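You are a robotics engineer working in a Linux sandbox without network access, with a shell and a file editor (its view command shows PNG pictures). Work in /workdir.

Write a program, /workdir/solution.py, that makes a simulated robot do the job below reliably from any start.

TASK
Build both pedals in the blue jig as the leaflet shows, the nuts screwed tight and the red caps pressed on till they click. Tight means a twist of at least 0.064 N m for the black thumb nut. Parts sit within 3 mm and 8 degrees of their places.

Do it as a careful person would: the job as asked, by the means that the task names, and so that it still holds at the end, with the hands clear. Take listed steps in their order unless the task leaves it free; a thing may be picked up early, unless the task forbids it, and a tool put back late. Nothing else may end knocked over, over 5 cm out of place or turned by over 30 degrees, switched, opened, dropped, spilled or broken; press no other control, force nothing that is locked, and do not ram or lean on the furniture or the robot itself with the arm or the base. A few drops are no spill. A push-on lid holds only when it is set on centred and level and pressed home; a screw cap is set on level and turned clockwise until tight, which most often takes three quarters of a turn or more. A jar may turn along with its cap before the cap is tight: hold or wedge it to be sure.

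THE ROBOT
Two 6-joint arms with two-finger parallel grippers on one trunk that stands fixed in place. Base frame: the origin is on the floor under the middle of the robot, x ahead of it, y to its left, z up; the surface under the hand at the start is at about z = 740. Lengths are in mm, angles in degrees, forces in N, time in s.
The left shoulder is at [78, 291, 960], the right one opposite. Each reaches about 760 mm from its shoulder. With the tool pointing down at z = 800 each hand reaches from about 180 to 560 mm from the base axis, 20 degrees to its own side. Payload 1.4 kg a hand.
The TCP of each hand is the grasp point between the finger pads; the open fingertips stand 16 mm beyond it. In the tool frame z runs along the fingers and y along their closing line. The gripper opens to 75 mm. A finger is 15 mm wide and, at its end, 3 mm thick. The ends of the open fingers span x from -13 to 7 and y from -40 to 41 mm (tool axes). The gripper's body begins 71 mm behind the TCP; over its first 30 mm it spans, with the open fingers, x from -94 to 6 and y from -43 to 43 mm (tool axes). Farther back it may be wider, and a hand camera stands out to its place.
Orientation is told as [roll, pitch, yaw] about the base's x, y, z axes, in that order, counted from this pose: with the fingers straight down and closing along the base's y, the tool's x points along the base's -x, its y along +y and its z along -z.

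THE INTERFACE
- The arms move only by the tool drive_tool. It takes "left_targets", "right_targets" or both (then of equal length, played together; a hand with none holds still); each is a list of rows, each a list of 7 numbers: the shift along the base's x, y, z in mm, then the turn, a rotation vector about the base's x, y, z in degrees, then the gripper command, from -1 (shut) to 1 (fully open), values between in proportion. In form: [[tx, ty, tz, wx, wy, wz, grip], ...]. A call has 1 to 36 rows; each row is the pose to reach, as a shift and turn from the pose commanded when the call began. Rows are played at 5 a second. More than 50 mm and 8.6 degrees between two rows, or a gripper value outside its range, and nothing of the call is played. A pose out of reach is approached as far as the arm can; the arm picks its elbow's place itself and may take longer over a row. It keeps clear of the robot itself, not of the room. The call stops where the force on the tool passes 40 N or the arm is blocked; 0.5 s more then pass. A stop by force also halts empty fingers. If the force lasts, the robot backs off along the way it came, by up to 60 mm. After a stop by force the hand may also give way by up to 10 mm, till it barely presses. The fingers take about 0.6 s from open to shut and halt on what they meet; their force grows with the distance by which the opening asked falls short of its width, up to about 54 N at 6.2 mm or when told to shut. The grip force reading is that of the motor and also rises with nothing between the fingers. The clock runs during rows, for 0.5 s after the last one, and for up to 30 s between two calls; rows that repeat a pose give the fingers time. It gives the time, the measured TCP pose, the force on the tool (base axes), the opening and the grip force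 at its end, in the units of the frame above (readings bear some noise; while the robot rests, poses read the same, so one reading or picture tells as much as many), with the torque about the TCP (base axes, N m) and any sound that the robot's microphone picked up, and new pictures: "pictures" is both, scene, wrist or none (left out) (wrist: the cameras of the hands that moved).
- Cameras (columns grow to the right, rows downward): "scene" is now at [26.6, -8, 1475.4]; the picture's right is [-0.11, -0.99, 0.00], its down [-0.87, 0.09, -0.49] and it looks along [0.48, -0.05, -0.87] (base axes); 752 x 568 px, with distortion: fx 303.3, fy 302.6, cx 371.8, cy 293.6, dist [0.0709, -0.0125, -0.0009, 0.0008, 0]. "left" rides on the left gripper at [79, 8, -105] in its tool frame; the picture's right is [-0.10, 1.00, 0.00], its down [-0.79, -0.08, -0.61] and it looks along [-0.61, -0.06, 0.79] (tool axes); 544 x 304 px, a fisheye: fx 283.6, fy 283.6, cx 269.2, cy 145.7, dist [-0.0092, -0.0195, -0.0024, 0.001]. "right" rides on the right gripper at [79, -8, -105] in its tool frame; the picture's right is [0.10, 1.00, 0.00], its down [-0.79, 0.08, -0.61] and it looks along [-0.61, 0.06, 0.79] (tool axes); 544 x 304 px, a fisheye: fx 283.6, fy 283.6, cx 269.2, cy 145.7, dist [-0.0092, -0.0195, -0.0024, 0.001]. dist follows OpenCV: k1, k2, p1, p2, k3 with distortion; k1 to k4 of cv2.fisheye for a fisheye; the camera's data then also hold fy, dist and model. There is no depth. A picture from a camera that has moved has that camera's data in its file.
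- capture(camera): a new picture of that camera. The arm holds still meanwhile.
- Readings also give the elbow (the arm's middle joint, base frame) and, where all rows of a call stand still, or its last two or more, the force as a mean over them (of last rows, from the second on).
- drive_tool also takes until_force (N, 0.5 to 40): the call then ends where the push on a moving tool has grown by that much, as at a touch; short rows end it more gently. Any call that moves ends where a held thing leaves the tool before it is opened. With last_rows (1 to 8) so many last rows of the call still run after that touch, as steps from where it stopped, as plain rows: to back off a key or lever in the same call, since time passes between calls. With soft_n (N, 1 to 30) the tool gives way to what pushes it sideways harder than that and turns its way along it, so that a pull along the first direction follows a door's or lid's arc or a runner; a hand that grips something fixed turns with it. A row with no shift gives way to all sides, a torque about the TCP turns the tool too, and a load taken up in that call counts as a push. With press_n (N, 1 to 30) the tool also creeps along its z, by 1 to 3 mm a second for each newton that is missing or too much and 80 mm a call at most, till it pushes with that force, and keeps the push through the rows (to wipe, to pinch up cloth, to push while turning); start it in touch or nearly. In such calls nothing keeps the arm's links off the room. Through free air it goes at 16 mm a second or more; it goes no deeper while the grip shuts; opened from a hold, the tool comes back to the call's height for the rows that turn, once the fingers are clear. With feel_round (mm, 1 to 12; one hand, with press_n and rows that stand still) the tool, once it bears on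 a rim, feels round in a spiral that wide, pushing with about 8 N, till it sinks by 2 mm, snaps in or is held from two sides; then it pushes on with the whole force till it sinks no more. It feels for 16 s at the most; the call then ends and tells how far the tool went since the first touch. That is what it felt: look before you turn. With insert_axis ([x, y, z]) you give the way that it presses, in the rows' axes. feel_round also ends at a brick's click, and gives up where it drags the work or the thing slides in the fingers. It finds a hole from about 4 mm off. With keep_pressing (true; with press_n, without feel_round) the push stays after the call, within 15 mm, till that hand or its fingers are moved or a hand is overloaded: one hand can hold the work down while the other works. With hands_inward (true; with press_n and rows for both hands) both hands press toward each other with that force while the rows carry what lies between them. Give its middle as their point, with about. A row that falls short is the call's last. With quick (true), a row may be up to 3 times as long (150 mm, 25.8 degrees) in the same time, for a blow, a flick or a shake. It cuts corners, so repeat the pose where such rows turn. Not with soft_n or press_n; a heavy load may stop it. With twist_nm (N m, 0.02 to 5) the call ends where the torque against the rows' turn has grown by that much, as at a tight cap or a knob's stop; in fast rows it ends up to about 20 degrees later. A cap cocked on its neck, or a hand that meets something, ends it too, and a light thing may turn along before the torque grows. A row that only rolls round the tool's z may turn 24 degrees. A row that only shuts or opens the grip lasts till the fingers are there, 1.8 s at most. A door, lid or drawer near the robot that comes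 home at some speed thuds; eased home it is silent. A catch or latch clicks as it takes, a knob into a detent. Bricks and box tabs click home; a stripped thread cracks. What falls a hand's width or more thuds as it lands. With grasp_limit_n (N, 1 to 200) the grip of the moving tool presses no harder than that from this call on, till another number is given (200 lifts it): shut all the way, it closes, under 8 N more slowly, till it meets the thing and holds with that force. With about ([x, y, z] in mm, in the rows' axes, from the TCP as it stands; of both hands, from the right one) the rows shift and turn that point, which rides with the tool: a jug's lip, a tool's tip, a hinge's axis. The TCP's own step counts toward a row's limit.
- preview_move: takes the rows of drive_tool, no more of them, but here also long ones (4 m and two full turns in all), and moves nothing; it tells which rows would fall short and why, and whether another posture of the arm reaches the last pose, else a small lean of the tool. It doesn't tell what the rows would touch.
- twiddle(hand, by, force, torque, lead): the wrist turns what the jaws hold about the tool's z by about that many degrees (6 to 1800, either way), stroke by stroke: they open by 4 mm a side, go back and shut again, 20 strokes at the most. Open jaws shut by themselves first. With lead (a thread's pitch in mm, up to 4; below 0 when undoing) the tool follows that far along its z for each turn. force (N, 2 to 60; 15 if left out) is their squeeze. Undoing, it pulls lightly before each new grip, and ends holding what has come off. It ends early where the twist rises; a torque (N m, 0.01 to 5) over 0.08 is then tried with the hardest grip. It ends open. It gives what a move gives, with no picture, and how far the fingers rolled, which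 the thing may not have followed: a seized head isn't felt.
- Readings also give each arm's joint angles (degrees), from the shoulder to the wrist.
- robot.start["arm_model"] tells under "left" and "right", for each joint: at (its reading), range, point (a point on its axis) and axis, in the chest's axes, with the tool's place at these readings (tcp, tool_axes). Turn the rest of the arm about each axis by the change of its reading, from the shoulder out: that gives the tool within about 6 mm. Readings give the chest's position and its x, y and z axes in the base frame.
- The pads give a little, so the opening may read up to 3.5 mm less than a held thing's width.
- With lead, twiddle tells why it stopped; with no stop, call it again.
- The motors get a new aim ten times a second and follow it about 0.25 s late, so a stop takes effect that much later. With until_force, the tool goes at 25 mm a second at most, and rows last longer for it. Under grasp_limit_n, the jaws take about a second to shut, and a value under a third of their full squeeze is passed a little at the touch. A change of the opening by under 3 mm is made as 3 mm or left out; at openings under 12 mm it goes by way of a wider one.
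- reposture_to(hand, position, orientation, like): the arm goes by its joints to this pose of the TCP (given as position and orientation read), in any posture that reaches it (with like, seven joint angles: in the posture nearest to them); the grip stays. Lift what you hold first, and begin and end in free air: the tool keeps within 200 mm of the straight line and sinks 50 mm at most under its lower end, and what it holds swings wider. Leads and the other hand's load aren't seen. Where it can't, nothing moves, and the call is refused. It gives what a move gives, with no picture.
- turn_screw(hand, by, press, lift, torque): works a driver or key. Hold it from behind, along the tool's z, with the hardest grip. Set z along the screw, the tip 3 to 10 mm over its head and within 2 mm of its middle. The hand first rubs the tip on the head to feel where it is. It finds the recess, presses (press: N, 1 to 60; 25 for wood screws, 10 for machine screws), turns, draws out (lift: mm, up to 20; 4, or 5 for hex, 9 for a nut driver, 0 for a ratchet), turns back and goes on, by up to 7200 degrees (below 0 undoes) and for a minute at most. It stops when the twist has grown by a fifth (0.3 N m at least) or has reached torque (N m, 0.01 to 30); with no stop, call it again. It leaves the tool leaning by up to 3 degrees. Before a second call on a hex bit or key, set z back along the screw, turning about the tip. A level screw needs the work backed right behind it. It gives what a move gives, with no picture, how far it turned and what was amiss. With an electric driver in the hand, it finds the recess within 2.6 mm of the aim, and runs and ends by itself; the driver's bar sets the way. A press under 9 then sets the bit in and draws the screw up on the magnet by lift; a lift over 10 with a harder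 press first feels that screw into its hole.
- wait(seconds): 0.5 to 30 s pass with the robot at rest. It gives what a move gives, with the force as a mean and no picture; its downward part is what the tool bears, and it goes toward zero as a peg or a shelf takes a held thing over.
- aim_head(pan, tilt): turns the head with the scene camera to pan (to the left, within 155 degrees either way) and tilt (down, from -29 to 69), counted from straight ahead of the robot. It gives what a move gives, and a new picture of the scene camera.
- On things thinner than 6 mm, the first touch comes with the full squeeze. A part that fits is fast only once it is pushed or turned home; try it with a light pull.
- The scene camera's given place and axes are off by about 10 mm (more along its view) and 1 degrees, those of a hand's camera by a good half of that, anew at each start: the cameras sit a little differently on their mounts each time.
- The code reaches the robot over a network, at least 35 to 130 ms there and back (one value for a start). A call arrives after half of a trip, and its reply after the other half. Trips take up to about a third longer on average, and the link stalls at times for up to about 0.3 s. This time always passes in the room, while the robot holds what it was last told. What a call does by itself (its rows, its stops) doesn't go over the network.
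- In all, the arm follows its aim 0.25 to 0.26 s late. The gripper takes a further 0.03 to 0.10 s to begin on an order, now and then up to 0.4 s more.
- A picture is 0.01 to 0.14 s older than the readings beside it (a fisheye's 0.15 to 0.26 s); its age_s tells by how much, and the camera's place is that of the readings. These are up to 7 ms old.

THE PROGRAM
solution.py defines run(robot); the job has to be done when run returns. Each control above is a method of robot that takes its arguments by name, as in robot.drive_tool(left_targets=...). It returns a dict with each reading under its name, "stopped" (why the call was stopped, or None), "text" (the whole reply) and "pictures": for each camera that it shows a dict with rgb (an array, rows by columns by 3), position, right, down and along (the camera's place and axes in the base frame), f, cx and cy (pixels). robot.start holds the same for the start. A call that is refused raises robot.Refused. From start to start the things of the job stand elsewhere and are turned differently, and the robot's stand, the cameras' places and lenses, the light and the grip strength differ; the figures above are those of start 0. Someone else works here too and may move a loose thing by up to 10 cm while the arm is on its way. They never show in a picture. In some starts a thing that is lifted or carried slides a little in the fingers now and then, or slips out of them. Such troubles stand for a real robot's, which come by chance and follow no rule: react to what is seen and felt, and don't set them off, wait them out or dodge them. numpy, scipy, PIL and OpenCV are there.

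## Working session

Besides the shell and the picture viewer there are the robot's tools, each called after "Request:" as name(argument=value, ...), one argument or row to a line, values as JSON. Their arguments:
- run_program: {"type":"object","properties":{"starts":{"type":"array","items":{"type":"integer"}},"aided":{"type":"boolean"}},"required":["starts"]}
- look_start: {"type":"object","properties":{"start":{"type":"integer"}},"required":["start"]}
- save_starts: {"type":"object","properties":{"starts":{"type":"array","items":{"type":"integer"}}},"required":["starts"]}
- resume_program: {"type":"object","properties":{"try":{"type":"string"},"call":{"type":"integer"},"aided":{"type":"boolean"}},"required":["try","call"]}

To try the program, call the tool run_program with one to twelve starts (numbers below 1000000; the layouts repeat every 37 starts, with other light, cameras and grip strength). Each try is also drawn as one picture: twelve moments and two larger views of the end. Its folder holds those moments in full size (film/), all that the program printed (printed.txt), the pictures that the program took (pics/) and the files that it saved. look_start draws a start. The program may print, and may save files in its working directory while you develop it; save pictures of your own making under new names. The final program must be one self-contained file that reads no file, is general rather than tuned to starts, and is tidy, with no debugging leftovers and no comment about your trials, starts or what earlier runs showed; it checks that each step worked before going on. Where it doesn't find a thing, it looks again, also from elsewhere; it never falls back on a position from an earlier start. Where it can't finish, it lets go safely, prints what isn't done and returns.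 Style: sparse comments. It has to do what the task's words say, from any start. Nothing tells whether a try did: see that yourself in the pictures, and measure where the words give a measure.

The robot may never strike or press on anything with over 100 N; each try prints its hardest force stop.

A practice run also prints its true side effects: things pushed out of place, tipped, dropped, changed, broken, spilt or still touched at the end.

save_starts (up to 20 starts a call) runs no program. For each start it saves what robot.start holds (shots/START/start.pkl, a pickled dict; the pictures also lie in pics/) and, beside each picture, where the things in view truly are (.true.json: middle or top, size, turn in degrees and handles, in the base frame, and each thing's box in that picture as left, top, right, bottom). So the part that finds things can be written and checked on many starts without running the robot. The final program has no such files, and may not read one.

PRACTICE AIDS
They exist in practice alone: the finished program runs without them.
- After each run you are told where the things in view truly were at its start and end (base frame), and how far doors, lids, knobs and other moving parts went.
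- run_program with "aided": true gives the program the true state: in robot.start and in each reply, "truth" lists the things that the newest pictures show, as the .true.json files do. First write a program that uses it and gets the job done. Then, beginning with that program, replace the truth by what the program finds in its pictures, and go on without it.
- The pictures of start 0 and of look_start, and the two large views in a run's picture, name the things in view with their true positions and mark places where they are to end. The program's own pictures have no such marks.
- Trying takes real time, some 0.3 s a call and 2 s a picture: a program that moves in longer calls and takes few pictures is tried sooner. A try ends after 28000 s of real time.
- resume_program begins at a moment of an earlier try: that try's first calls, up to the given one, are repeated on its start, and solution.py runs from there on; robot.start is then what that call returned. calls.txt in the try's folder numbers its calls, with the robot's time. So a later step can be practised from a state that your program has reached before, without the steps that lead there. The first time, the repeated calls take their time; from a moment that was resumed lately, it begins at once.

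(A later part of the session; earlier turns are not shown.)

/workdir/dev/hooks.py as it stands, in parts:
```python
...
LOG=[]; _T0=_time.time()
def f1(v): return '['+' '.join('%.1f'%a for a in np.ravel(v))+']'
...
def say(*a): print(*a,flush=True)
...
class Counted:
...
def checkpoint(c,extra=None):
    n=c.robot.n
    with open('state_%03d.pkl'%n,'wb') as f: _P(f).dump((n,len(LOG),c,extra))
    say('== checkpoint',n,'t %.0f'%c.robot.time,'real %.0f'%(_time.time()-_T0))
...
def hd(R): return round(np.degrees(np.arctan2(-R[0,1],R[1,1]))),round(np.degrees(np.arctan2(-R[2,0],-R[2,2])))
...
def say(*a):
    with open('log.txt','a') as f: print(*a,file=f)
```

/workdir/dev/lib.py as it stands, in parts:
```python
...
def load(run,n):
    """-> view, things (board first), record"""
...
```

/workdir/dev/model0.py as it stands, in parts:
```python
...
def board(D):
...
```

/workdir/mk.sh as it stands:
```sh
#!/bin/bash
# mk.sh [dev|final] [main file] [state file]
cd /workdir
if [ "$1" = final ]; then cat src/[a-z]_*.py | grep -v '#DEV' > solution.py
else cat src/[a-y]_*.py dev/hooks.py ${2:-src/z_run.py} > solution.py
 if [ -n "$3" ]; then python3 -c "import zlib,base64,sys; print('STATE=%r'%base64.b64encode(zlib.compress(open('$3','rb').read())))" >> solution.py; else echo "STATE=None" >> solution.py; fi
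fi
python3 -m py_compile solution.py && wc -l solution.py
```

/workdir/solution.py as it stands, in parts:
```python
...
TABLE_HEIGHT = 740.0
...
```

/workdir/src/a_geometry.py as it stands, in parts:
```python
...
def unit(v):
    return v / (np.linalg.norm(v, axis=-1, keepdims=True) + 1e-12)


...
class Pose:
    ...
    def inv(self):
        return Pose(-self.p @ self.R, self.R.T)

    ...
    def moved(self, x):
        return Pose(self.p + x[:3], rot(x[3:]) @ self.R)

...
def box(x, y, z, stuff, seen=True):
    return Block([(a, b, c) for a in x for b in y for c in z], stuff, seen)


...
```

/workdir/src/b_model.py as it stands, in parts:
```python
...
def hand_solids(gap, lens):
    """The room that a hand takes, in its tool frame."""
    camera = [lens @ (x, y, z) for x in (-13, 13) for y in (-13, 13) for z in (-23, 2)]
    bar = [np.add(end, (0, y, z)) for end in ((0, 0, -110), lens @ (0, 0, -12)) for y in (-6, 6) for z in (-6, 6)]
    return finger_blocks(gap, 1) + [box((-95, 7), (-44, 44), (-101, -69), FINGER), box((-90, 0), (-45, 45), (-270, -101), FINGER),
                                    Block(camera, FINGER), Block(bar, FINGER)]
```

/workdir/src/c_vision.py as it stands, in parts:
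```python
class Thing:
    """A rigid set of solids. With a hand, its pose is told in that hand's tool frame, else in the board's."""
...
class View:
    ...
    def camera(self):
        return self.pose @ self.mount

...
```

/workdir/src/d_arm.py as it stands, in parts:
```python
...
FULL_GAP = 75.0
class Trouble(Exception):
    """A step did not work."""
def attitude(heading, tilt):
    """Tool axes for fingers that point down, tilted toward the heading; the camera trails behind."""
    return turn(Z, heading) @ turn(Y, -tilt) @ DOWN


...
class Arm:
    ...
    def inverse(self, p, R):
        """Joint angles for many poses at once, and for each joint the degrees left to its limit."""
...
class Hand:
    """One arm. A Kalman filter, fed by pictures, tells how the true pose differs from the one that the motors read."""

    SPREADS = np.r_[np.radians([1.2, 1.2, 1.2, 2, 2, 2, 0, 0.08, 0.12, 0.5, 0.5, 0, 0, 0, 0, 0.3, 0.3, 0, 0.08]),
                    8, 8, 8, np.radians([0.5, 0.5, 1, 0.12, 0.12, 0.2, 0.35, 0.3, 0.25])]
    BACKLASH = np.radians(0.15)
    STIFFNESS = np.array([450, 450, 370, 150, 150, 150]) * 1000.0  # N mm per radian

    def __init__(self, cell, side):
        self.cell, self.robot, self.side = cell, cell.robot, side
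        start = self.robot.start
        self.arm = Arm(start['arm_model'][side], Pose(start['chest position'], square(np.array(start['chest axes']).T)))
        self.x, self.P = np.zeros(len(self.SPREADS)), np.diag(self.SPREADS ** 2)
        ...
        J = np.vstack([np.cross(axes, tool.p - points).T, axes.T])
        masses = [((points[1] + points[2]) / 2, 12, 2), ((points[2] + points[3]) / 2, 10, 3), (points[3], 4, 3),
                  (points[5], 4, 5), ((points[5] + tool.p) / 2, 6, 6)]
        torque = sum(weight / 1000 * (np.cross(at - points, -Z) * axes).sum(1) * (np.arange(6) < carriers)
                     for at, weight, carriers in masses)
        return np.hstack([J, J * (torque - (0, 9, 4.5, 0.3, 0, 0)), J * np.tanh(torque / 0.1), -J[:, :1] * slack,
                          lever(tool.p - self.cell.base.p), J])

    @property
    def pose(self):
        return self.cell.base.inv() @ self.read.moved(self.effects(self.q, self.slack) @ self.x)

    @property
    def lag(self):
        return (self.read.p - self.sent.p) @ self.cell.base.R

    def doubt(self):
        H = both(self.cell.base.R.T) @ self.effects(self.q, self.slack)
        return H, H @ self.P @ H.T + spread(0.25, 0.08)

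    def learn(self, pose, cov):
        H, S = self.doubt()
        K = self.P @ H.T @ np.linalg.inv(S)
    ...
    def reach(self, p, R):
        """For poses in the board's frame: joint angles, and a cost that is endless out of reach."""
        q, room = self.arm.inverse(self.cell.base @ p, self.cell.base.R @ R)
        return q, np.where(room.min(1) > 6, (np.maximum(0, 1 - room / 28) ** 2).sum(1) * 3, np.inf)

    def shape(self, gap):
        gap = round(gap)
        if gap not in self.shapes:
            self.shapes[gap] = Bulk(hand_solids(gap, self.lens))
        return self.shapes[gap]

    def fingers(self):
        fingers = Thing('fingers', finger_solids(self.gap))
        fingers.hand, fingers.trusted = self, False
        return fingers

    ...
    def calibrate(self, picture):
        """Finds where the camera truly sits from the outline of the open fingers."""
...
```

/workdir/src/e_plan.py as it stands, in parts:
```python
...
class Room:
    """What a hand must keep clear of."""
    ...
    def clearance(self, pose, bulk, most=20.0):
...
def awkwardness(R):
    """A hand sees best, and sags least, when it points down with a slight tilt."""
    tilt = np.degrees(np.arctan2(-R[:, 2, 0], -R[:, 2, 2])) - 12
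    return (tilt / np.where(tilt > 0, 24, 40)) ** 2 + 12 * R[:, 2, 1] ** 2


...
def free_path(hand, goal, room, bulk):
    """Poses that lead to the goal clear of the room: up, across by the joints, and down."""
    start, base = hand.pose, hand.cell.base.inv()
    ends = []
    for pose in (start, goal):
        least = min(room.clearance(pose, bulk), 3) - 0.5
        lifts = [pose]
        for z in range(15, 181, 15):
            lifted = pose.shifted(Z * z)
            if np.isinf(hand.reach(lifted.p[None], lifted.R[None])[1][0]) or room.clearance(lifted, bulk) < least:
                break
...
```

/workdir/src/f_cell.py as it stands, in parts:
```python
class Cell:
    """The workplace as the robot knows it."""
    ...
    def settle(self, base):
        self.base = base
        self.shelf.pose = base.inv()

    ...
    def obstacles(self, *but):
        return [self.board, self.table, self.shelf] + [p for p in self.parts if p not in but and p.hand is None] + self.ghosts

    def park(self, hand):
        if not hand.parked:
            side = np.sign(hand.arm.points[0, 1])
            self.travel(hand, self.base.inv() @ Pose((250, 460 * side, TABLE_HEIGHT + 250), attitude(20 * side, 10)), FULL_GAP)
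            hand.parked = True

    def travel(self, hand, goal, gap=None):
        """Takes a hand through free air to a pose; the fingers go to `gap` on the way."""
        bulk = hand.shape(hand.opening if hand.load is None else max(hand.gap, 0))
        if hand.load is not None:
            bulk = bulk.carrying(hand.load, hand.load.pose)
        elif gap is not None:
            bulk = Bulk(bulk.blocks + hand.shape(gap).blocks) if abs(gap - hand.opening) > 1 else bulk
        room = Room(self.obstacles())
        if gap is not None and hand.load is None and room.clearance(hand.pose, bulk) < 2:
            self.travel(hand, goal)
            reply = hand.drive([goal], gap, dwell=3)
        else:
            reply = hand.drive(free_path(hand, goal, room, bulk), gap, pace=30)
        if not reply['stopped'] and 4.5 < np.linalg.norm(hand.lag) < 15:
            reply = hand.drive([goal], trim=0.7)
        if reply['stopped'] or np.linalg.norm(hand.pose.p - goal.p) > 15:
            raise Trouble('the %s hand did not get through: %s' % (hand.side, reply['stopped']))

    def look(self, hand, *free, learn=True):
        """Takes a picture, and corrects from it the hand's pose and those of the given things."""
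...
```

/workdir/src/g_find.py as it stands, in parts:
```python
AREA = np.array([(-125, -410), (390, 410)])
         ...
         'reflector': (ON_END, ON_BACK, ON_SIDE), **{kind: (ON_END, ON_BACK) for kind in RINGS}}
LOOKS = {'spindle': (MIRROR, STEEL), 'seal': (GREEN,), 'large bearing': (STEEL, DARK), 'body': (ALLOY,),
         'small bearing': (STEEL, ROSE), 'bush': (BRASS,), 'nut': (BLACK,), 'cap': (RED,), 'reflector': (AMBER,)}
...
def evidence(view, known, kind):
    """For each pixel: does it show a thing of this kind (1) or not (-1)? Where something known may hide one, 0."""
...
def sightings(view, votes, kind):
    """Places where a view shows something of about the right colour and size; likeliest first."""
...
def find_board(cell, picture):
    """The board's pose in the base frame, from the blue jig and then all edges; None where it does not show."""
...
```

```bash
cd /workdir; for r in 010 013 014 015; do echo "=== $r"; awk '/^def run/{f=1} f' runs/${r}_start0/solution.py | grep -v '^STATE' | cut -c1-230; done; sed -n '/^def fetch/,/^def run/p' runs/015_start0/solution.py | tail -22 | cut -c1-200
```

```text
=== 010
def run(robot):
    c,S=restore(robot)
    for s in(1,-1): do(c,'seal',s,24,104,np.arange(0,50,4.),[(104,3,1.5),(90,0,9)],S[s])
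    for s in(1,-1): do(c,'large bearing',s,28,100,np.arange(0,50,4.),[(100,3,1.5),(86,0,9)],S[s])
    checkpoint(c,S)
    for s in(1,-1): do(c,'body',s,28,100,(0,),[(100,3,1.5),(80,0,9),(40,0,9),(16,3,.8),(9,2,.6),(4,0,9)],S[s])
    checkpoint(c,S)
    for s in(1,-1): do(c,'small bearing',s,102,24,np.arange(0,14,1.),[(24,4,.5),(18,1,9),(11,1,9)],S[s])
    checkpoint(c,S)
    for s in(1,-1): do(c,'bush',s,108,18,np.arange(0,14,1.),[(18,4,.5),(12,1,9),(5,1,9)],S[s])
    checkpoint(c,S)
=== 013
def run(robot):
    c,S=restore(robot); L,R=c.hands
    for p in c.parts:
        p.rest=p.pose
        if getattr(p,'done',0):
            z={'body':28,'spindle':4,'seal':24,'large bearing':28,'small bearing':102}[p.kind]
            p.put(Pose((JIG_X,64*np.sign(p.pose.p[1]),z),turn(Z,60*round(p.pose.yaw/60)*(p.kind=='spindle'))),hinged(Z*(10-z),(.25,.25,.1),(.35,.35,1)))
    L.x[19:22]=R.x[19:22]*0; L.P+=np.diag(L.SPREADS**2)*.1
    sb=fitted(c,'small bearing',1); sb.put(sb.pose.shifted(Z*6),spread((.3,.3,3),1))
    c.park(R); A=attitude(-30,18); top=np.array((JIG_X,64,114.))
    c.travel(L,toe_pose(top+Z*20,A),9); c.look(L,sb); say(f1(sb.pose.p))
    L.drive([toe_pose(top+Z*13,A)],pace=4); line_up(c,L,lambda:toe_pose(top+Z*13,A),[sb],.6)
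    for z in (2,-2,-5,-8):
        r=L.drive([toe_pose(top+Z*z,A)],pace=2,dwell=2,loose=True); say('press',z,st(L,r))
    L.drive([toe_pose(top+Z*15,A)],pace=6,loose=True); sb.put(Pose((JIG_X,64,102)),spread((.3,.3,3),1)); c.look(L,sb); say(f1(sb.pose.p),sb.found)
    if sb.found<.5 or sb.pose.p[2]>103.5: return
    for s in(1,-1):
        th,leg=fetch(c,'bush',s,108,18,np.arange(0,14,1.))
        seat=seat_of(c,s,leg); lower(c,th,leg,seat,[(20,.35),(10,0),(leg.drop,0)][:3 if leg.drop<8 else 2],[fitted(c,'body',s)])
        let_go(c,th,leg,seat(),spread((.3,.3,2),1),22); c.look(leg.hand,th); say('lies',f1(th.pose.p),th.found)
    checkpoint(c)
    th,leg=fetch(c,'nut',-1,116,12,(0,))
    seat=seat_of(c,-1,leg); lower(c,th,leg,seat,[(12,.35),(9,0)],[fitted(c,'body',-1)])
    checkpoint(c,(th,leg))
    for z in (8,6,4,2):
        r=leg.hand.drive([tool_for(th,seat().shifted(Z*z),leg.hand.pose)],pace=1,dwell=2,loose=True); v=c.look(leg.hand,th,learn=False); say(z,f1((v.pose@th.pose).p),st(leg.hand,r))
=== 014
def run(robot):
    c,S=restore(robot); L,R=c.hands; patch(c)
    s=-1
    th,leg=fetch(c,'bush',s,108,18,np.arange(0,14,1.))
    seat=seat_of(c,s,leg); lower(c,th,leg,seat,[(20,.35),(10,0),(leg.drop,0)][:3 if leg.drop<8 else 2],[fitted(c,'body',s)])
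    let_go(c,th,leg,seat(),spread((.3,.3,2),1),22); c.look(leg.hand,th); say('lies',f1(th.pose.p),th.found)
    th,leg=fetch(c,'nut',-1,116,12,(0,))
    seat=seat_of(c,-1,leg); lower(c,th,leg,seat,[(14,.35),(11,0)],[fitted(c,'body',-1)])
    checkpoint(c,(th,leg))
    for z in (9,7,5,3,1,-1):
        r=leg.hand.drive([tool_for(th,seat().shifted(Z*z),leg.hand.pose)],pace=1,dwell=2,loose=True); v=c.look(leg.hand,th,learn=False); say(z,f1((v.pose@th.pose).p),st(leg.hand,r))
        if blocked(leg.hand): break
    checkpoint(c,(th,leg))
=== 015
def run(robot):
    c,(th,leg)=restore(robot); h=leg.hand
    body=fitted(c,'body',-1)
    def orbit(z,heading,tilt=15):
        R=attitude(heading,tilt); return Pose(body.pose@(0,0,z+5.5-28)-R@(0.3,0,6.8),R)
    z=121.4; h0=45
    def stroke(a,b,z,force,twist):
        r=h.drive([orbit(z,x) for x in np.linspace(a,b,int(abs(a-b)/6.2)+2)[1:]],0,loose=False,grasp_limit_n=force,twist_nm=twist)
        say('stroke to',hd(h.pose.R),f1(h.pose.p-orbit(z,hd(h.pose.R)[0]).p),st(h,r),mom(h,r),'t %.0f'%c.robot.time)
        return r
    r=stroke(45,-55,z-1.5,15,.08)
    say(r['text'])
    tests=[(15,.08),(15,.08),(15,.12),(15,.3),(30,.3),(200,.5),(200,1.5)]
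    tight=0
    for k in range(22):
        h.drive([],25,dwell=2)
        if k==0:
            h.load=None; th.put(Pose(body.pose@(0,0,z-28)),spread((.4,.4,1),1))
        a=hd(h.pose.R)[0]
        h.drive([orbit(z,x) for x in np.linspace(a,100,int(abs(a-100)/6.2)+2)[1:]])
        th.put(Pose(body.pose@(0,0,z-28)),spread((.4,.4,1),1))
        c.look(h,th,body); z=th.pose.p[2]; say('nut',f1(th.pose.p),'miss',f1(h.pose.p-orbit(z,100).p))
        force,twist=tests[tight]
        r=h.drive([orbit(z,100)],0,dwell=4,grasp_limit_n=force); say('shut',force,twist,st(h,r),mom(h,r))
        r=stroke(100,-55,z-.5,force,twist)
        if r['stopped'] or tight>2:
            tight+=1
            if tight==1: checkpoint(c,(th,leg))
        if tight==len(tests): break
    h.drive([],25,dwell=3); h.drive([h.pose.shifted(Z*25)]); c.look(h,th)
    checkpoint(c,(th,leg))
    th=max([p for p in c.parts if p.kind==kind and not getattr(p,'done',0)],key=lambda p:p.pose.p[1]*s)
    leg,=Router(c,th,c.obstacles(th),Stop(th.pose,15),[Stop(Pose((JIG_X,s*64+y,z)),rise,drops)]).legs()
    say(kind,s,leg.hand.side,hd((leg.source@leg.grip.pose).R),hd((leg.target@leg.grip.pose).R),leg.drop,f1(leg.grip.point),f1(leg.grip.pose.local(leg.grip.point)))
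    for o in c.hands:
        if o is not leg.hand: c.park(o)
    pick(c,th,leg); th.done=1
    return th,leg
def fitted(c,kind,s): return [p for p in c.parts if p.kind==kind and getattr(p,'done',0) and p.hand is None and p.pose.p[1]*s>0][0]
def seat_of(c,s,leg):
    b=fitted(c,'body',s)
    return lambda:Pose(b.pose@(0,(leg.target.p[1]-64*s),leg.target.p[2]-28),swing(Z,b.pose.axis)@leg.target.R)
def patch(c):
    L,R=c.hands
    for p in c.parts:
        p.rest=p.pose
        if getattr(p,'done',0):
            z={'body':28,'spindle':4,'seal':24,'large bearing':28,'small bearing':102}[p.kind]
            p.put(Pose((JIG_X,64*np.sign(p.pose.p[1]),z),turn(Z,60*round(p.pose.yaw/60)*(p.kind=='spindle'))),hinged(Z*(10-z),(.25,.25,.1),(.35,.35,1)))
    L.x[19:22]=R.x[19:22]*0; L.P+=np.diag(L.SPREADS**2)*.1
    sb=fitted(c,'small bearing',1); sb.put(Pose((JIG_X,64,122)),spread((1,1,5),5)); sb.trusted=False
def mom(h,r): return 'M[%.2f %.2f %.2f] gf %.1f'%(*r[h.side+'_moment'],r[h.side+'_grip_force'])
def run(robot):
```

```bash
cd /workdir; grep -v '^  #' runs/010_start0/printed.txt | cut -c1-150 | head -120
```

```text
seal 1 left (45, 20) (-45, 20) 32.0 [0.0 0.0 2.0] [0.3 0.0 10.0]
  at grasp [1.6 0.4 0.4][0.4 -0.4 0.1]
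  at grasp [0.4 -0.1 0.0][0.0 -0.1 -0.1]
  shut gap 22.1 F[1.8 0.6 0.5] lag[0.0 -0.3 -0.4]  11.5
  lifted gap 22.1 F[0.2 1.5 -1.3] lag[-0.3 -0.7 -1.4] 
  z 104 err [0.3 -0.9 0.6][-0.7 0.2 -0.1] gap 22.1 F[-7.0 5.1 -1.0] lag[0.3 -0.5 0.6] 
  z 90 err [-0.8 -0.2 0.1][-0.1 0.1 -0.1] gap 22.1 F[-7.0 4.2 -0.2] lag[-0.8 -0.1 0.1] 
  z 32.0 err [-0.5 -1.0 1.5][-0.0 0.4 -0.2] gap 22.1 F[-0.1 -0.4 0.4] lag[-0.1 0.4 1.6] 
  open gap 32.2 F[-3.2 2.4 0.4] lag[-0.1 0.1 1.3] 
  lies [149.9 63.5 28.1] [0.3 0.6 -45.0]
seal -1 right (-15, 20) (30, 20) 32.0 [0.0 0.0 2.0] [0.3 0.0 10.0]
  at grasp [-1.0 -0.2 0.1][0.1 -0.6 0.1]
  shut gap 22.1 F[0.1 0.2 0.3] lag[0.0 -1.2 -0.1]  10.9
  lifted gap 22.1 F[-0.2 0.1 -1.2] lag[-0.0 0.1 -1.3] 
  z 104 err [0.4 -1.7 0.5][0.5 -0.3 -0.3] gap 22.1 F[-3.7 -1.5 -1.3] lag[0.6 -0.6 0.8] 
  z 104 err [0.8 0.1 0.7][0.5 -0.3 -0.1] gap 22.1 F[-7.3 -2.3 -1.7] lag[0.7 0.2 0.4] 
  z 90 err [-0.9 1.0 1.0][0.2 -0.1 0.1] gap 22.1 F[-1.0 0.2 0.5] lag[-0.7 1.0 0.9] 
  z 32.0 err [-0.2 -0.7 0.7][1.4 0.9 0.1] gap 22.1 F[0.2 1.1 0.5] lag[-0.4 0.4 0.4] 
  open gap 32.2 F[-0.5 0.8 1.0] lag[-0.2 0.3 -0.5] 
  lies [149.8 -63.6 27.4] [-1.8 -0.1 30.0]
large bearing 1 left (-45, 20) (0, 20) 28.0 [0.0 0.0 3.5] [0.3 0.0 9.3]
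  at grasp [-0.3 0.1 0.6][0.4 0.2 0.1]
  shut gap 19.9 F[0.1 -0.6 0.8] lag[-0.5 -0.4 0.4]  25.6
  lifted gap 19.9 F[-0.1 0.2 -0.9] lag[0.0 0.9 -2.4] 
  z 100 err [0.1 -1.0 1.5][-0.0 0.5 -0.1] gap 19.9 F[-0.1 -0.3 0.1] lag[-0.7 -0.7 1.6] 
  z 86 err [-1.0 0.2 -0.2][-0.1 0.2 -0.1] gap 19.9 F[3.1 -1.4 0.5] lag[-1.1 0.1 -0.1] 
  z 28.0 err [-0.2 -1.0 0.3][0.8 -2.7 0.0] gap 19.9 F[2.3 -1.9 -0.1] lag[-0.7 0.4 0.0] 
  open gap 30.0 F[-2.6 2.1 -0.6] lag[0.0 0.0 0.3] 
  lies [149.7 64.1 27.9] [-1.0 -0.1 0.0]
large bearing -1 right (45, 15) (15, 15) 32.0 [0.0 0.0 3.5] [0.3 0.0 8.9]
  at grasp [0.7 -0.3 0.3][-0.3 0.0 0.0]
  shut gap 20.2 F[0.8 0.4 0.1] lag[-0.1 0.5 -0.1]  26.7
  lifted gap 20.2 F[0.4 0.1 -1.7] lag[-0.3 1.1 -1.5] 
  z 100 err [-0.4 -0.0 -2.1][-0.0 -0.1 -0.2] gap 20.2 F[2.0 1.4 -0.7] lag[-0.7 0.2 -1.4] 
  z 86 err [0.0 0.0 0.9][0.0 -0.2 -0.2] gap 20.2 F[0.1 0.1 0.5] lag[-0.0 -0.1 0.8] 
  z 32.0 err [0.1 -0.2 2.6][1.0 -2.5 -0.2] gap 20.2 F[-0.1 0.3 1.5] lag[-0.4 -0.4 2.2] 
  open gap 30.0 F[1.9 1.8 0.6] lag[-1.1 -1.4 0.7] 
  lies [149.9 -64.3 28.2] [-0.1 0.2 15.0]
== checkpoint 134 t 210 real 265
body 1 left (-45, 25) (-45, 25) 0 [0.0 0.0 71.0] [0.3 0.0 7.0]
  at grasp [1.0 1.2 1.4][0.2 -0.1 0.4]
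  at grasp [-0.6 0.3 -1.1][-0.1 0.0 -0.0]
  shut gap 25.4 F[1.1 -0.3 1.0] lag[0.1 0.4 0.2]  26.0
  lifted gap 25.4 F[1.5 0.3 -2.1] lag[-1.6 -0.4 -3.2] 
  z 100 err [-1.5 1.9 -3.1][0.3 0.4 0.1] gap 25.4 F[3.8 -2.7 -0.5] lag[-0.7 1.4 -2.6] 
  z 100 err [1.1 -0.9 1.0][-0.1 -0.1 -0.0] gap 25.4 F[-2.3 1.8 -2.1] lag[0.6 -0.7 0.6] 
  z 80 err [-0.6 -0.2 0.4][-0.1 0.1 -0.0] gap 25.4 F[3.2 -1.4 -0.2] lag[-0.5 0.2 0.2] 
  z 40 err [0.6 -0.7 1.5][-0.2 -0.1 0.0] gap 25.4 F[-0.6 0.6 0.9] lag[0.4 -0.2 1.4] 
  z 16 err [-0.4 -1.2 2.2][-0.0 -0.7 -0.1] gap 25.4 F[-0.6 -0.5 0.0] lag[0.3 -0.9 2.4] 
  z 16 err [0.6 0.4 -0.6][0.4 -0.5 -0.1] gap 25.4 F[4.1 -2.7 -1.0] lag[-0.1 0.7 -0.7] 
  z 9 err [-0.2 1.8 -0.9][0.1 0.3 0.1] gap 25.4 F[-6.6 4.2 -1.8] lag[-0.2 0.2 -1.0] 
  z 9 err [-0.2 1.5 -0.8][-0.1 0.3 0.0] gap 25.4 F[-1.1 0.8 -0.7] lag[0.2 1.2 -0.4] 
  z 4 err [1.0 -0.2 2.4][-0.3 0.0 -0.1] gap 25.4 F[1.2 0.2 4.6] lag[1.0 0.4 2.4] 
  z 0 err [1.1 -0.6 6.9][1.3 0.8 -1.1] gap 25.4 F[2.5 -1.8 8.6] lag[2.2 -2.2 5.4] 
  open gap 35.5 F[0.1 0.0 2.4] lag[0.9 -1.9 2.9] 
  lies [150.0 63.6 33.5] [-3.6 1.3 -179.9]
body -1 right (36, 20) (45, 20) 0 [0.0 0.0 71.0] [0.3 -0.0 7.0]
  at grasp [0.0 -2.3 0.4][-0.2 -0.1 -0.1]
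  at grasp [0.0 -0.6 -0.7][-0.2 0.1 -0.2]
  shut gap 25.7 F[1.2 0.2 2.8] lag[0.1 0.9 -0.4]  26.7
  lifted gap 25.7 F[1.8 1.1 -1.7] lag[0.2 0.7 -1.6] 
  z 100 err [-1.2 -0.3 -0.6][-0.2 0.0 -0.1] gap 25.7 F[0.0 0.2 -0.1] lag[-1.3 0.1 -0.4] 
  z 80 err [-2.1 -1.2 -1.4][-0.3 0.2 -0.2] gap 25.7 F[4.0 1.5 -0.1] lag[-1.5 -0.9 -1.8] 
  z 40 err [0.7 -1.5 0.6][-0.2 0.1 -0.2] gap 25.7 F[3.0 0.9 0.1] lag[0.9 -1.2 0.3] 
  z 16 err [0.0 -0.4 1.7][0.2 -0.1 0.1] gap 25.7 F[-0.2 0.7 0.6] lag[-0.4 -0.7 1.5] 
  z 9 err [0.5 -0.1 1.6][0.4 -0.1 0.1] gap 25.7 F[-0.1 -0.1 0.3] lag[0.7 -0.8 1.4] 
  z 4 err [-0.2 0.2 0.7][0.1 -0.0 0.2] gap 25.7 F[0.0 -0.5 0.1] lag[-0.1 -0.0 0.6] 
  z 0 err [-0.0 0.8 0.4][-0.3 -0.4 0.2] gap 25.7 F[-1.9 -1.3 -0.7] lag[-0.1 0.6 0.1] 
  open gap 34.8 F[-2.3 -1.5 -0.2] lag[0.6 0.5 0.8] 
  lies [149.8 -64.2 28.2] [0.0 -0.1 0.2]
== checkpoint 192 t 294 real 405
small bearing 1 left (0, 20) (-30, 20) 13.0 [0.0 0.0 3.0] [0.3 0.0 9.8]
  at grasp [0.4 -0.4 0.4][0.0 -0.2 0.1]
  shut gap 16.1 F[-1.2 0.2 0.3] lag[0.4 -0.6 0.4]  25.8
  lifted gap 16.1 F[2.4 -1.3 -2.2] lag[-0.0 0.1 -0.7] 
  z 24 err [0.3 1.0 -0.1][-1.5 -0.4 -0.3] gap 16.1 F[-1.6 1.7 -0.8] lag[-0.2 0.2 0.1] 
  z 24 err [1.5 -3.3 0.0][0.7 0.2 0.1] gap 16.1 F[-3.6 3.2 -0.9] lag[0.4 -0.7 0.6] 
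  z 24 err [-1.4 -0.4 -0.9][0.4 -0.2 0.1] gap 16.1 F[3.3 -2.1 -0.3] lag[-0.9 0.2 -0.9] 
  z 24 err [0.5 0.8 1.5][-1.0 -0.4 -0.2] gap 16.1 F[-3.4 2.0 0.4] lag[0.8 -0.1 1.3] 
  z 18 err [0.5 -0.3 2.6][0.2 -0.1 -0.1] gap 16.1 F[-2.9 2.8 0.4] lag[0.2 0.0 2.2] 
  z 13.0 err [6.1 -1.0 12.6][-1.0 -0.5 -0.0] gap 15.8 F[-1.7 0.1 7.6] lag[4.5 -2.2 6.3] 
  open gap 25.9 F[-1.2 0.2 1.3] lag[2.8 -0.8 2.5] 
  lies [147.0 62.0 104.3] [1.5 -1.1 -30.0]
small bearing -1 right (15, 15) (45, 15) 8.0 [0.0 0.0 3.0] [0.3 0.0 9.4]
  at grasp [0.9 0.4 0.4][0.0 -0.1 -0.1]
  shut gap 16.1 F[-0.3 -0.2 0.2] lag[1.0 0.8 -0.1]  26.6
  lifted gap 16.1 F[0.2 -0.1 -1.3] lag[0.6 0.7 -0.1] 
  z 24 err [1.2 -0.1 -0.3][0.4 -0.0 -0.0] gap 16.1 F[-3.1 -1.4 -0.7] lag[0.9 0.2 -0.1] 
  z 24 err [-0.5 -0.3 -1.0][0.0 -0.1 0.3] gap 16.1 F[-1.1 0.7 0.5] lag[-0.1 -0.4 -0.7] 
  z 24 err [-0.2 0.4 0.2][0.2 -0.1 0.4] gap 16.1 F[-1.6 -1.8 -1.1] lag[-0.4 0.4 0.2] 
  z 18 err [0.2 0.9 2.5][0.5 -0.2 0.4] gap 16.1 F[-0.7 -0.8 0.5] lag[-0.4 0.4 2.0] 
  z 11 err [0.1 0.7 1.2][0.3 0.0 0.2] gap 16.1 F[-7.9 -3.3 -1.2] lag[-0.3 0.8 0.9] 
  z 8.0 err [0.2 0.8 1.9][0.4 -0.4 0.2] gap 16.1 F[-6.4 -2.7 1.3] lag[0.6 0.7 2.0] 
  open gap 26.2 F[-2.1 -0.6 2.0] lag[0.7 0.6 2.0] 
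  lies [149.8 -64.4 101.8] [0.2 -0.3 45.0]
== checkpoint 242 t 364 real 552
bush 1 left (0, 20) (0, 20) 11.0 [0.0 0.0 4.0] [0.3 0.0 8.7]
  at grasp [-1.0 0.5 0.9][-0.0 -0.2 -0.1]
  at grasp [-0.9 0.4 -1.3][0.0 -0.4 -0.0]
  at grasp [1.3 -0.3 0.3][0.0 -0.3 0.3]
  at grasp [0.9 -0.3 0.8][0.0 -0.0 0.2]
  shut gap 12.0 F[0.6 -0.3 0.1] lag[-0.1 -0.2 0.2]  31.8
  lifted gap 12.0 F[0.5 -0.1 -1.7] lag[0.3 -0.3 -1.6] 
  z 18 err [-0.0 -1.6 -0.8][0.9 1.1 -0.8] gap 12.0 F[3.2 -2.4 0.0] lag[0.3 0.4 -1.3] 
  z 18 err [0.6 0.4 -0.0][0.1 0.5 -0.1] gap 12.0 F[0.8 0.2 -0.7] lag[0.5 1.0 -0.1] 
  z 18 err [0.7 0.8 0.0][-0.0 -0.1 0.2] gap 12.0 F[4.6 -4.4 -0.1] lag[0.5 0.3 -0.0] 
  z 18 err [1.4 -0.0 1.3][-0.1 0.3 -0.3] gap 12.0 F[-2.0 2.1 0.2] lag[0.3 -0.3 0.7] 
  z 12 err [-0.4 0.9 1.8][-1.3 0.7 -0.3] gap 12.0 F[0.2 0.2 1.0] lag[-0.5 -0.9 1.6] 
  z 11.0 err [-0.6 -1.4 1.1][-0.4 0.2 -0.5] gap 12.0 F[-3.1 3.4 -0.4] lag[-0.1 -0.9 1.2] 
  open gap 21.8 F[0.0 0.1 -0.8] lag[0.0 -1.2 1.0] heard: thud
  lies [143.8 61.6 107.8] [1.4 -3.5 0.0]
bush -1 right (0, 15) (0, 15) 6.0 [0.0 0.0 4.0] [0.3 0.0 8.4]
  at grasp [-0.6 -0.3 2.0][-0.2 -0.2 0.0]
  at grasp [0.0 -1.5 -0.4][-0.0 -0.1 -0.3]
  at grasp [0.6 -0.5 -0.7][-0.1 -0.2 -0.1]
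  shut gap 12.0 F[-1.1 -2.2 2.7] lag[1.6 0.1 0.1]  25.9
  lifted gap 12.0 F[0.3 0.6 -1.6] lag[0.3 -0.7 -0.4] 
  z 18 err [0.5 -0.3 -1.1][-0.3 0.2 0.1] gap 12.0 F[-1.8 0.0 0.1] lag[0.6 -0.1 -1.0] 
  z 18 err [0.5 0.1 -1.8][-0.1 0.6 0.2] gap 12.0 F[2.8 1.4 0.1] lag[0.5 0.5 -1.3] 
  z 12 err [0.3 -1.4 2.9][0.8 0.0 0.2] gap 12.0 F[4.2 1.7 4.1] lag[0.3 -0.7 2.3] 
```

```bash
cd /workdir; export OMP_NUM_THREADS=1; python3 - <<'E'
import pickle,numpy as np
for n in range(0,37,3):
    s=pickle.load(open(f'shots/{n}/start.pkl','rb')); print(n,s['left_position'],s['right_position'],s['left_finger_gap'],s['head pan, tilt'] if 'head pan, tilt' in s else None)
print(s.keys())
E
ls runs/005_start2/pics | head; cat runs/005_start2/calls.txt | cut -c1-150 | head
```

```text
0 [286.8, 170.2, 1003.1] [300.4, -144.3, 974.1] 74.9 [-6.3, 60.8]
3 [344.6, 191.4, 974.1] [318.5, -99.8, 974.3] 75.0 [2.9, 61.2]
6 [340.3, 200.5, 973.8] [261.8, -73.8, 1008.2] 75.1 [-1.5, 62.6]
9 [332.3, 212.5, 973.7] [283.0, -428.5, 972.3] 75.1 [-2.8, 57.3]
12 [318.0, 235.2, 1025.1] [271.3, -33.7, 973.9] 74.9 [2.3, 60.9]
15 [308.1, 128.5, 1011.4] [321.5, -90.6, 974.1] 75.0 [-5.5, 56.0]
18 [266.9, 62.3, 973.8] [303.7, -138.7, 1019.1] 75.1 [-4.7, 59.4]
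21 [299.7, 147.8, 971.9] [264.4, -69.7, 973.8] 75.0 [-6.3, 59.7]
24 [317.3, 235.8, 973.6] [316.2, -106.6, 974.0] 75.0 [-3.5, 53.9]
27 [314.3, 112.3, 973.9] [309.9, -125.0, 974.4] 75.1 [-11.5, 59.5]
30 [269.2, 447.8, 1015.6] [250.6, -474.1, 973.0] 75.0 [-18.3, 48.7]
33 [313.9, 113.1, 974.0] [318.6, -101.1, 973.7] 74.9 [3.8, 60.5]
36 [268.4, 50.0, 1002.1] [346.6, -190.5, 973.9] 75.0 [-10.8, 57.5]
dict_keys(['stopped', 'text', 'time', 'left_position', 'left_orientation', 'left_contact_force', 'left_moment', 'left_finger_gap', 'left_grip_force', 'left_joint angles', 'left_elbow', 'right_position', 'right_orientation', 'right_contact_force', 'right_moment', 'right_finger_gap', 'right_grip_force', 'right_joint angles', 'right_elbow', 'chest position', 'chest axes', 'head pan, tilt', 'pictures', 'arm_model'])
000_left.json
000_left.png
000_right.json
000_right.png
000_scene.json
000_scene.png
002_scene.json
002_scene.png
003_scene.json
003_scene.png
1 1.4 s drive_tool
2 2.6 s aim_head
3 2.7 s capture
4 2.8 s capture
5 2.9 s capture
6 4.8 s drive_tool
7 4.9 s capture
8 5.0 s capture
```

```bash
cd /workdir; export OMP_NUM_THREADS=1; python3 - <<'E'
p='src/d_arm.py'; s=open(p).read()
s=s.replace("8, 8, 8, np.radians([0.5, 0.5, 1, 0.12","10, 10, 6, np.radians([0.5, 0.5, 1.3, 0.12")
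s=s.replace('''    @property
    def lag(self):''','''    @property
    def frame(self):
        """The board's pose as this arm finds it."""
        return self.cell.base.moved(-self.x[19:25])

    @property
    def lag(self):''')
s=s.replace("self.arm.inverse(self.cell.base @ p, self.cell.base.R @ R)","self.arm.inverse(self.frame @ p, self.frame.R @ R)")
s=s.replace('''    def fingers(self):''','''    def body(self):
        body = Thing('hand', hand_solids(self.gap, self.lens))
        body.hand, body.trusted = self, False
        return body

    def fingers(self):''')
open(p,'w').write(s)
p='src/e_plan.py'; s=open(p).read()
s=s.replace("hand.pose, hand.cell.base.inv()","hand.pose, hand.frame.inv()")
open(p,'w').write(s)
p='src/f_cell.py'; s=open(p).read()
s=s.replace('''            self.travel(hand, self.base.inv() @ Pose((250, 460 * side, TABLE_HEIGHT + 250), attitude(20 * side, 10)), FULL_GAP)''',
'''            self.move(hand, hand.frame.inv() @ Pose((250, 460 * side, TABLE_HEIGHT + 250), attitude(20 * side, 10)), FULL_GAP)''')
s=s.replace('''    def travel(self, hand, goal, gap=None):
        """Takes a hand through free air to a pose; the fingers go to `gap` on the way."""
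''','''    def travel(self, hand, goal, gap=None):
        self.park(next(other for other in self.hands if other is not hand))
        self.move(hand, goal, gap)

    def move(self, hand, goal, gap=None):
        """Takes a hand through free air to a pose; the fingers go to `gap` on the way."""
''')
s=s.replace("            self.travel(hand, goal)\n","            self.move(hand, goal)\n")
open(p,'w').write(s)
open('src/g_find.py','a').write('''

def overview(cell):
    """A view from the head, with both hands out of the way."""
    for hand in cell.hands:
        cell.park(hand)
    for pan, tilt in ((0, 58), (-15, 50), (15, 66)):
        base, view = find_board(cell, cell.robot.aim_head(pan=pan, tilt=tilt)['pictures']['scene'])
        if view:
            view.riders = [cell.shelf] + [hand.body() for hand in cell.hands]
            return base, view
    raise Trouble('the board with the jig is not to be seen')


def vantage(cell, point, taken=(), hands=None):
    """A hand and a pose from which its camera sees the point and much of the board, and not as the views taken did."""
    R = np.array([attitude(heading, tilt) for heading in range(-120, 121, 15) for tilt in range(-20, 41, 10)])
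    marks, options = np.array([solid.centre for solid in cell.board.solids if solid.radius < 100]), []
    for hand, sight in itertools.product(hands or cell.hands, SIGHTS):
        p = point - R @ sight
        eye = p + R @ hand.mount.p
        local = (marks - eye[:, None]) @ (R @ hand.mount.R)
        shown = ((np.abs(local[..., :2]) < local[..., 2:] * (1.1, 0.45)).all(2) * 250 / np.linalg.norm(local, axis=2)).sum(1)
        cost = hand.reach(p, R)[1] + awkwardness(R) / 2 + 5 / (1 + shown / 3)
        cost += np.linalg.norm(eye - point, axis=1) / 60 + np.linalg.norm(p - hand.pose.p, axis=1) / 300 + hand.parked
        for view in taken:
            cost += 8 * np.exp(7 * (unit(eye - point) @ unit(view.camera.p - point) - 1))
        options += [(cost[k], hand, Pose(p[k], R[k])) for k in np.flatnonzero(np.isfinite(cost))]
    room, solid, best = Room(cell.obstacles()), Room(cell.scene()).points - point, (np.inf, None, None)
    for cost, hand, pose in sorted(options, key=lambda option: option[0]):
        if cost < best[0] and room.clearance(pose, hand.shape(FULL_GAP)) > 8:
            way = unit(pose @ hand.mount.p - point)
            hiding = (solid @ way > 15) & (np.linalg.norm(np.cross(solid, way), axis=1) < 14)
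            best = min(best, (cost + min(hiding.sum() / 20, 4), hand, pose), key=lambda option: option[0])
    if best[1] is None:
        raise Trouble('no hand can look at that place')
    return best[1:]


def glance(cell, point, taken=(), hands=None):
    hand, pose = vantage(cell, point, taken, hands)
    cell.travel(hand, pose, FULL_GAP)
    return cell.look(hand)


def haze(height):
    return Thing('haze', [box(*AREA.T, (0, height), OTHER, False)])
''')
s=open('src/g_find.py').read()
s=s.replace("LOOKS = {","SIGHTS = [(0, 0, 100), (0, 0, 150), (-70, 0, 110), (-90, 0, 170), (-30, 100, 110), (-30, -100, 110)]  # in the tool's frame\nLOOKS = {")
open('src/g_find.py','w').write(s)
E
cat > dev/x4.py <<'E'


def run(robot):
    c=Cell(Counted(robot)); robot=c.robot
    for h in c.hands: say('cal',h.calibrate(robot.start['pictures'][h.side]))
    c.settle(c.base); c.ghosts=[haze(90)]
    base,scene=overview(c); c.settle(base); say('base',f1(base.p),'%.1f'%base.yaw)
    seen={k:sightings(scene,evidence(scene,c.scene(),k),k) for k in ('body','cap')}
    for k in seen: say(k,[('%.2f'%s,f1(p[:2])) for s,p in seen[k][:5]])
    data=dict(scene=(robot.last['pictures']['scene'],scene.pose.p,scene.pose.R,scene.cast),seen=seen,looks=[],hands=[(h.pose.p,h.pose.R) for h in c.hands],base=(base.p,base.R))
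    todo=[(k,p) for k in seen for s,p in seen[k][:2]]
    for h,s in zip(c.hands,(1,-1)):
        glance(c,np.array((75,60*s,0.)),hands=[h])
        for k,p in todo:
            if (p[1]+base.p[1])*s>0:
                views=[]; ids=[]
                for n in range(3):
                    views.append(glance(c,p,views,hands=[h] if s>0 else None)); ids.append(len(LOG)-1)
                    say(k,f1(p),hd(views[-1].pose.R),f1(views[-1].pose.p),'t %.0f'%robot.time)
                data['looks'].append((k,p,ids))
    pickle.dump(data,open('data.pkl','wb'))
    for h in c.hands: c.park(h)
    checkpoint(c)
E
./mk.sh dev dev/x4.py
```

```text
1578 solution.py
```

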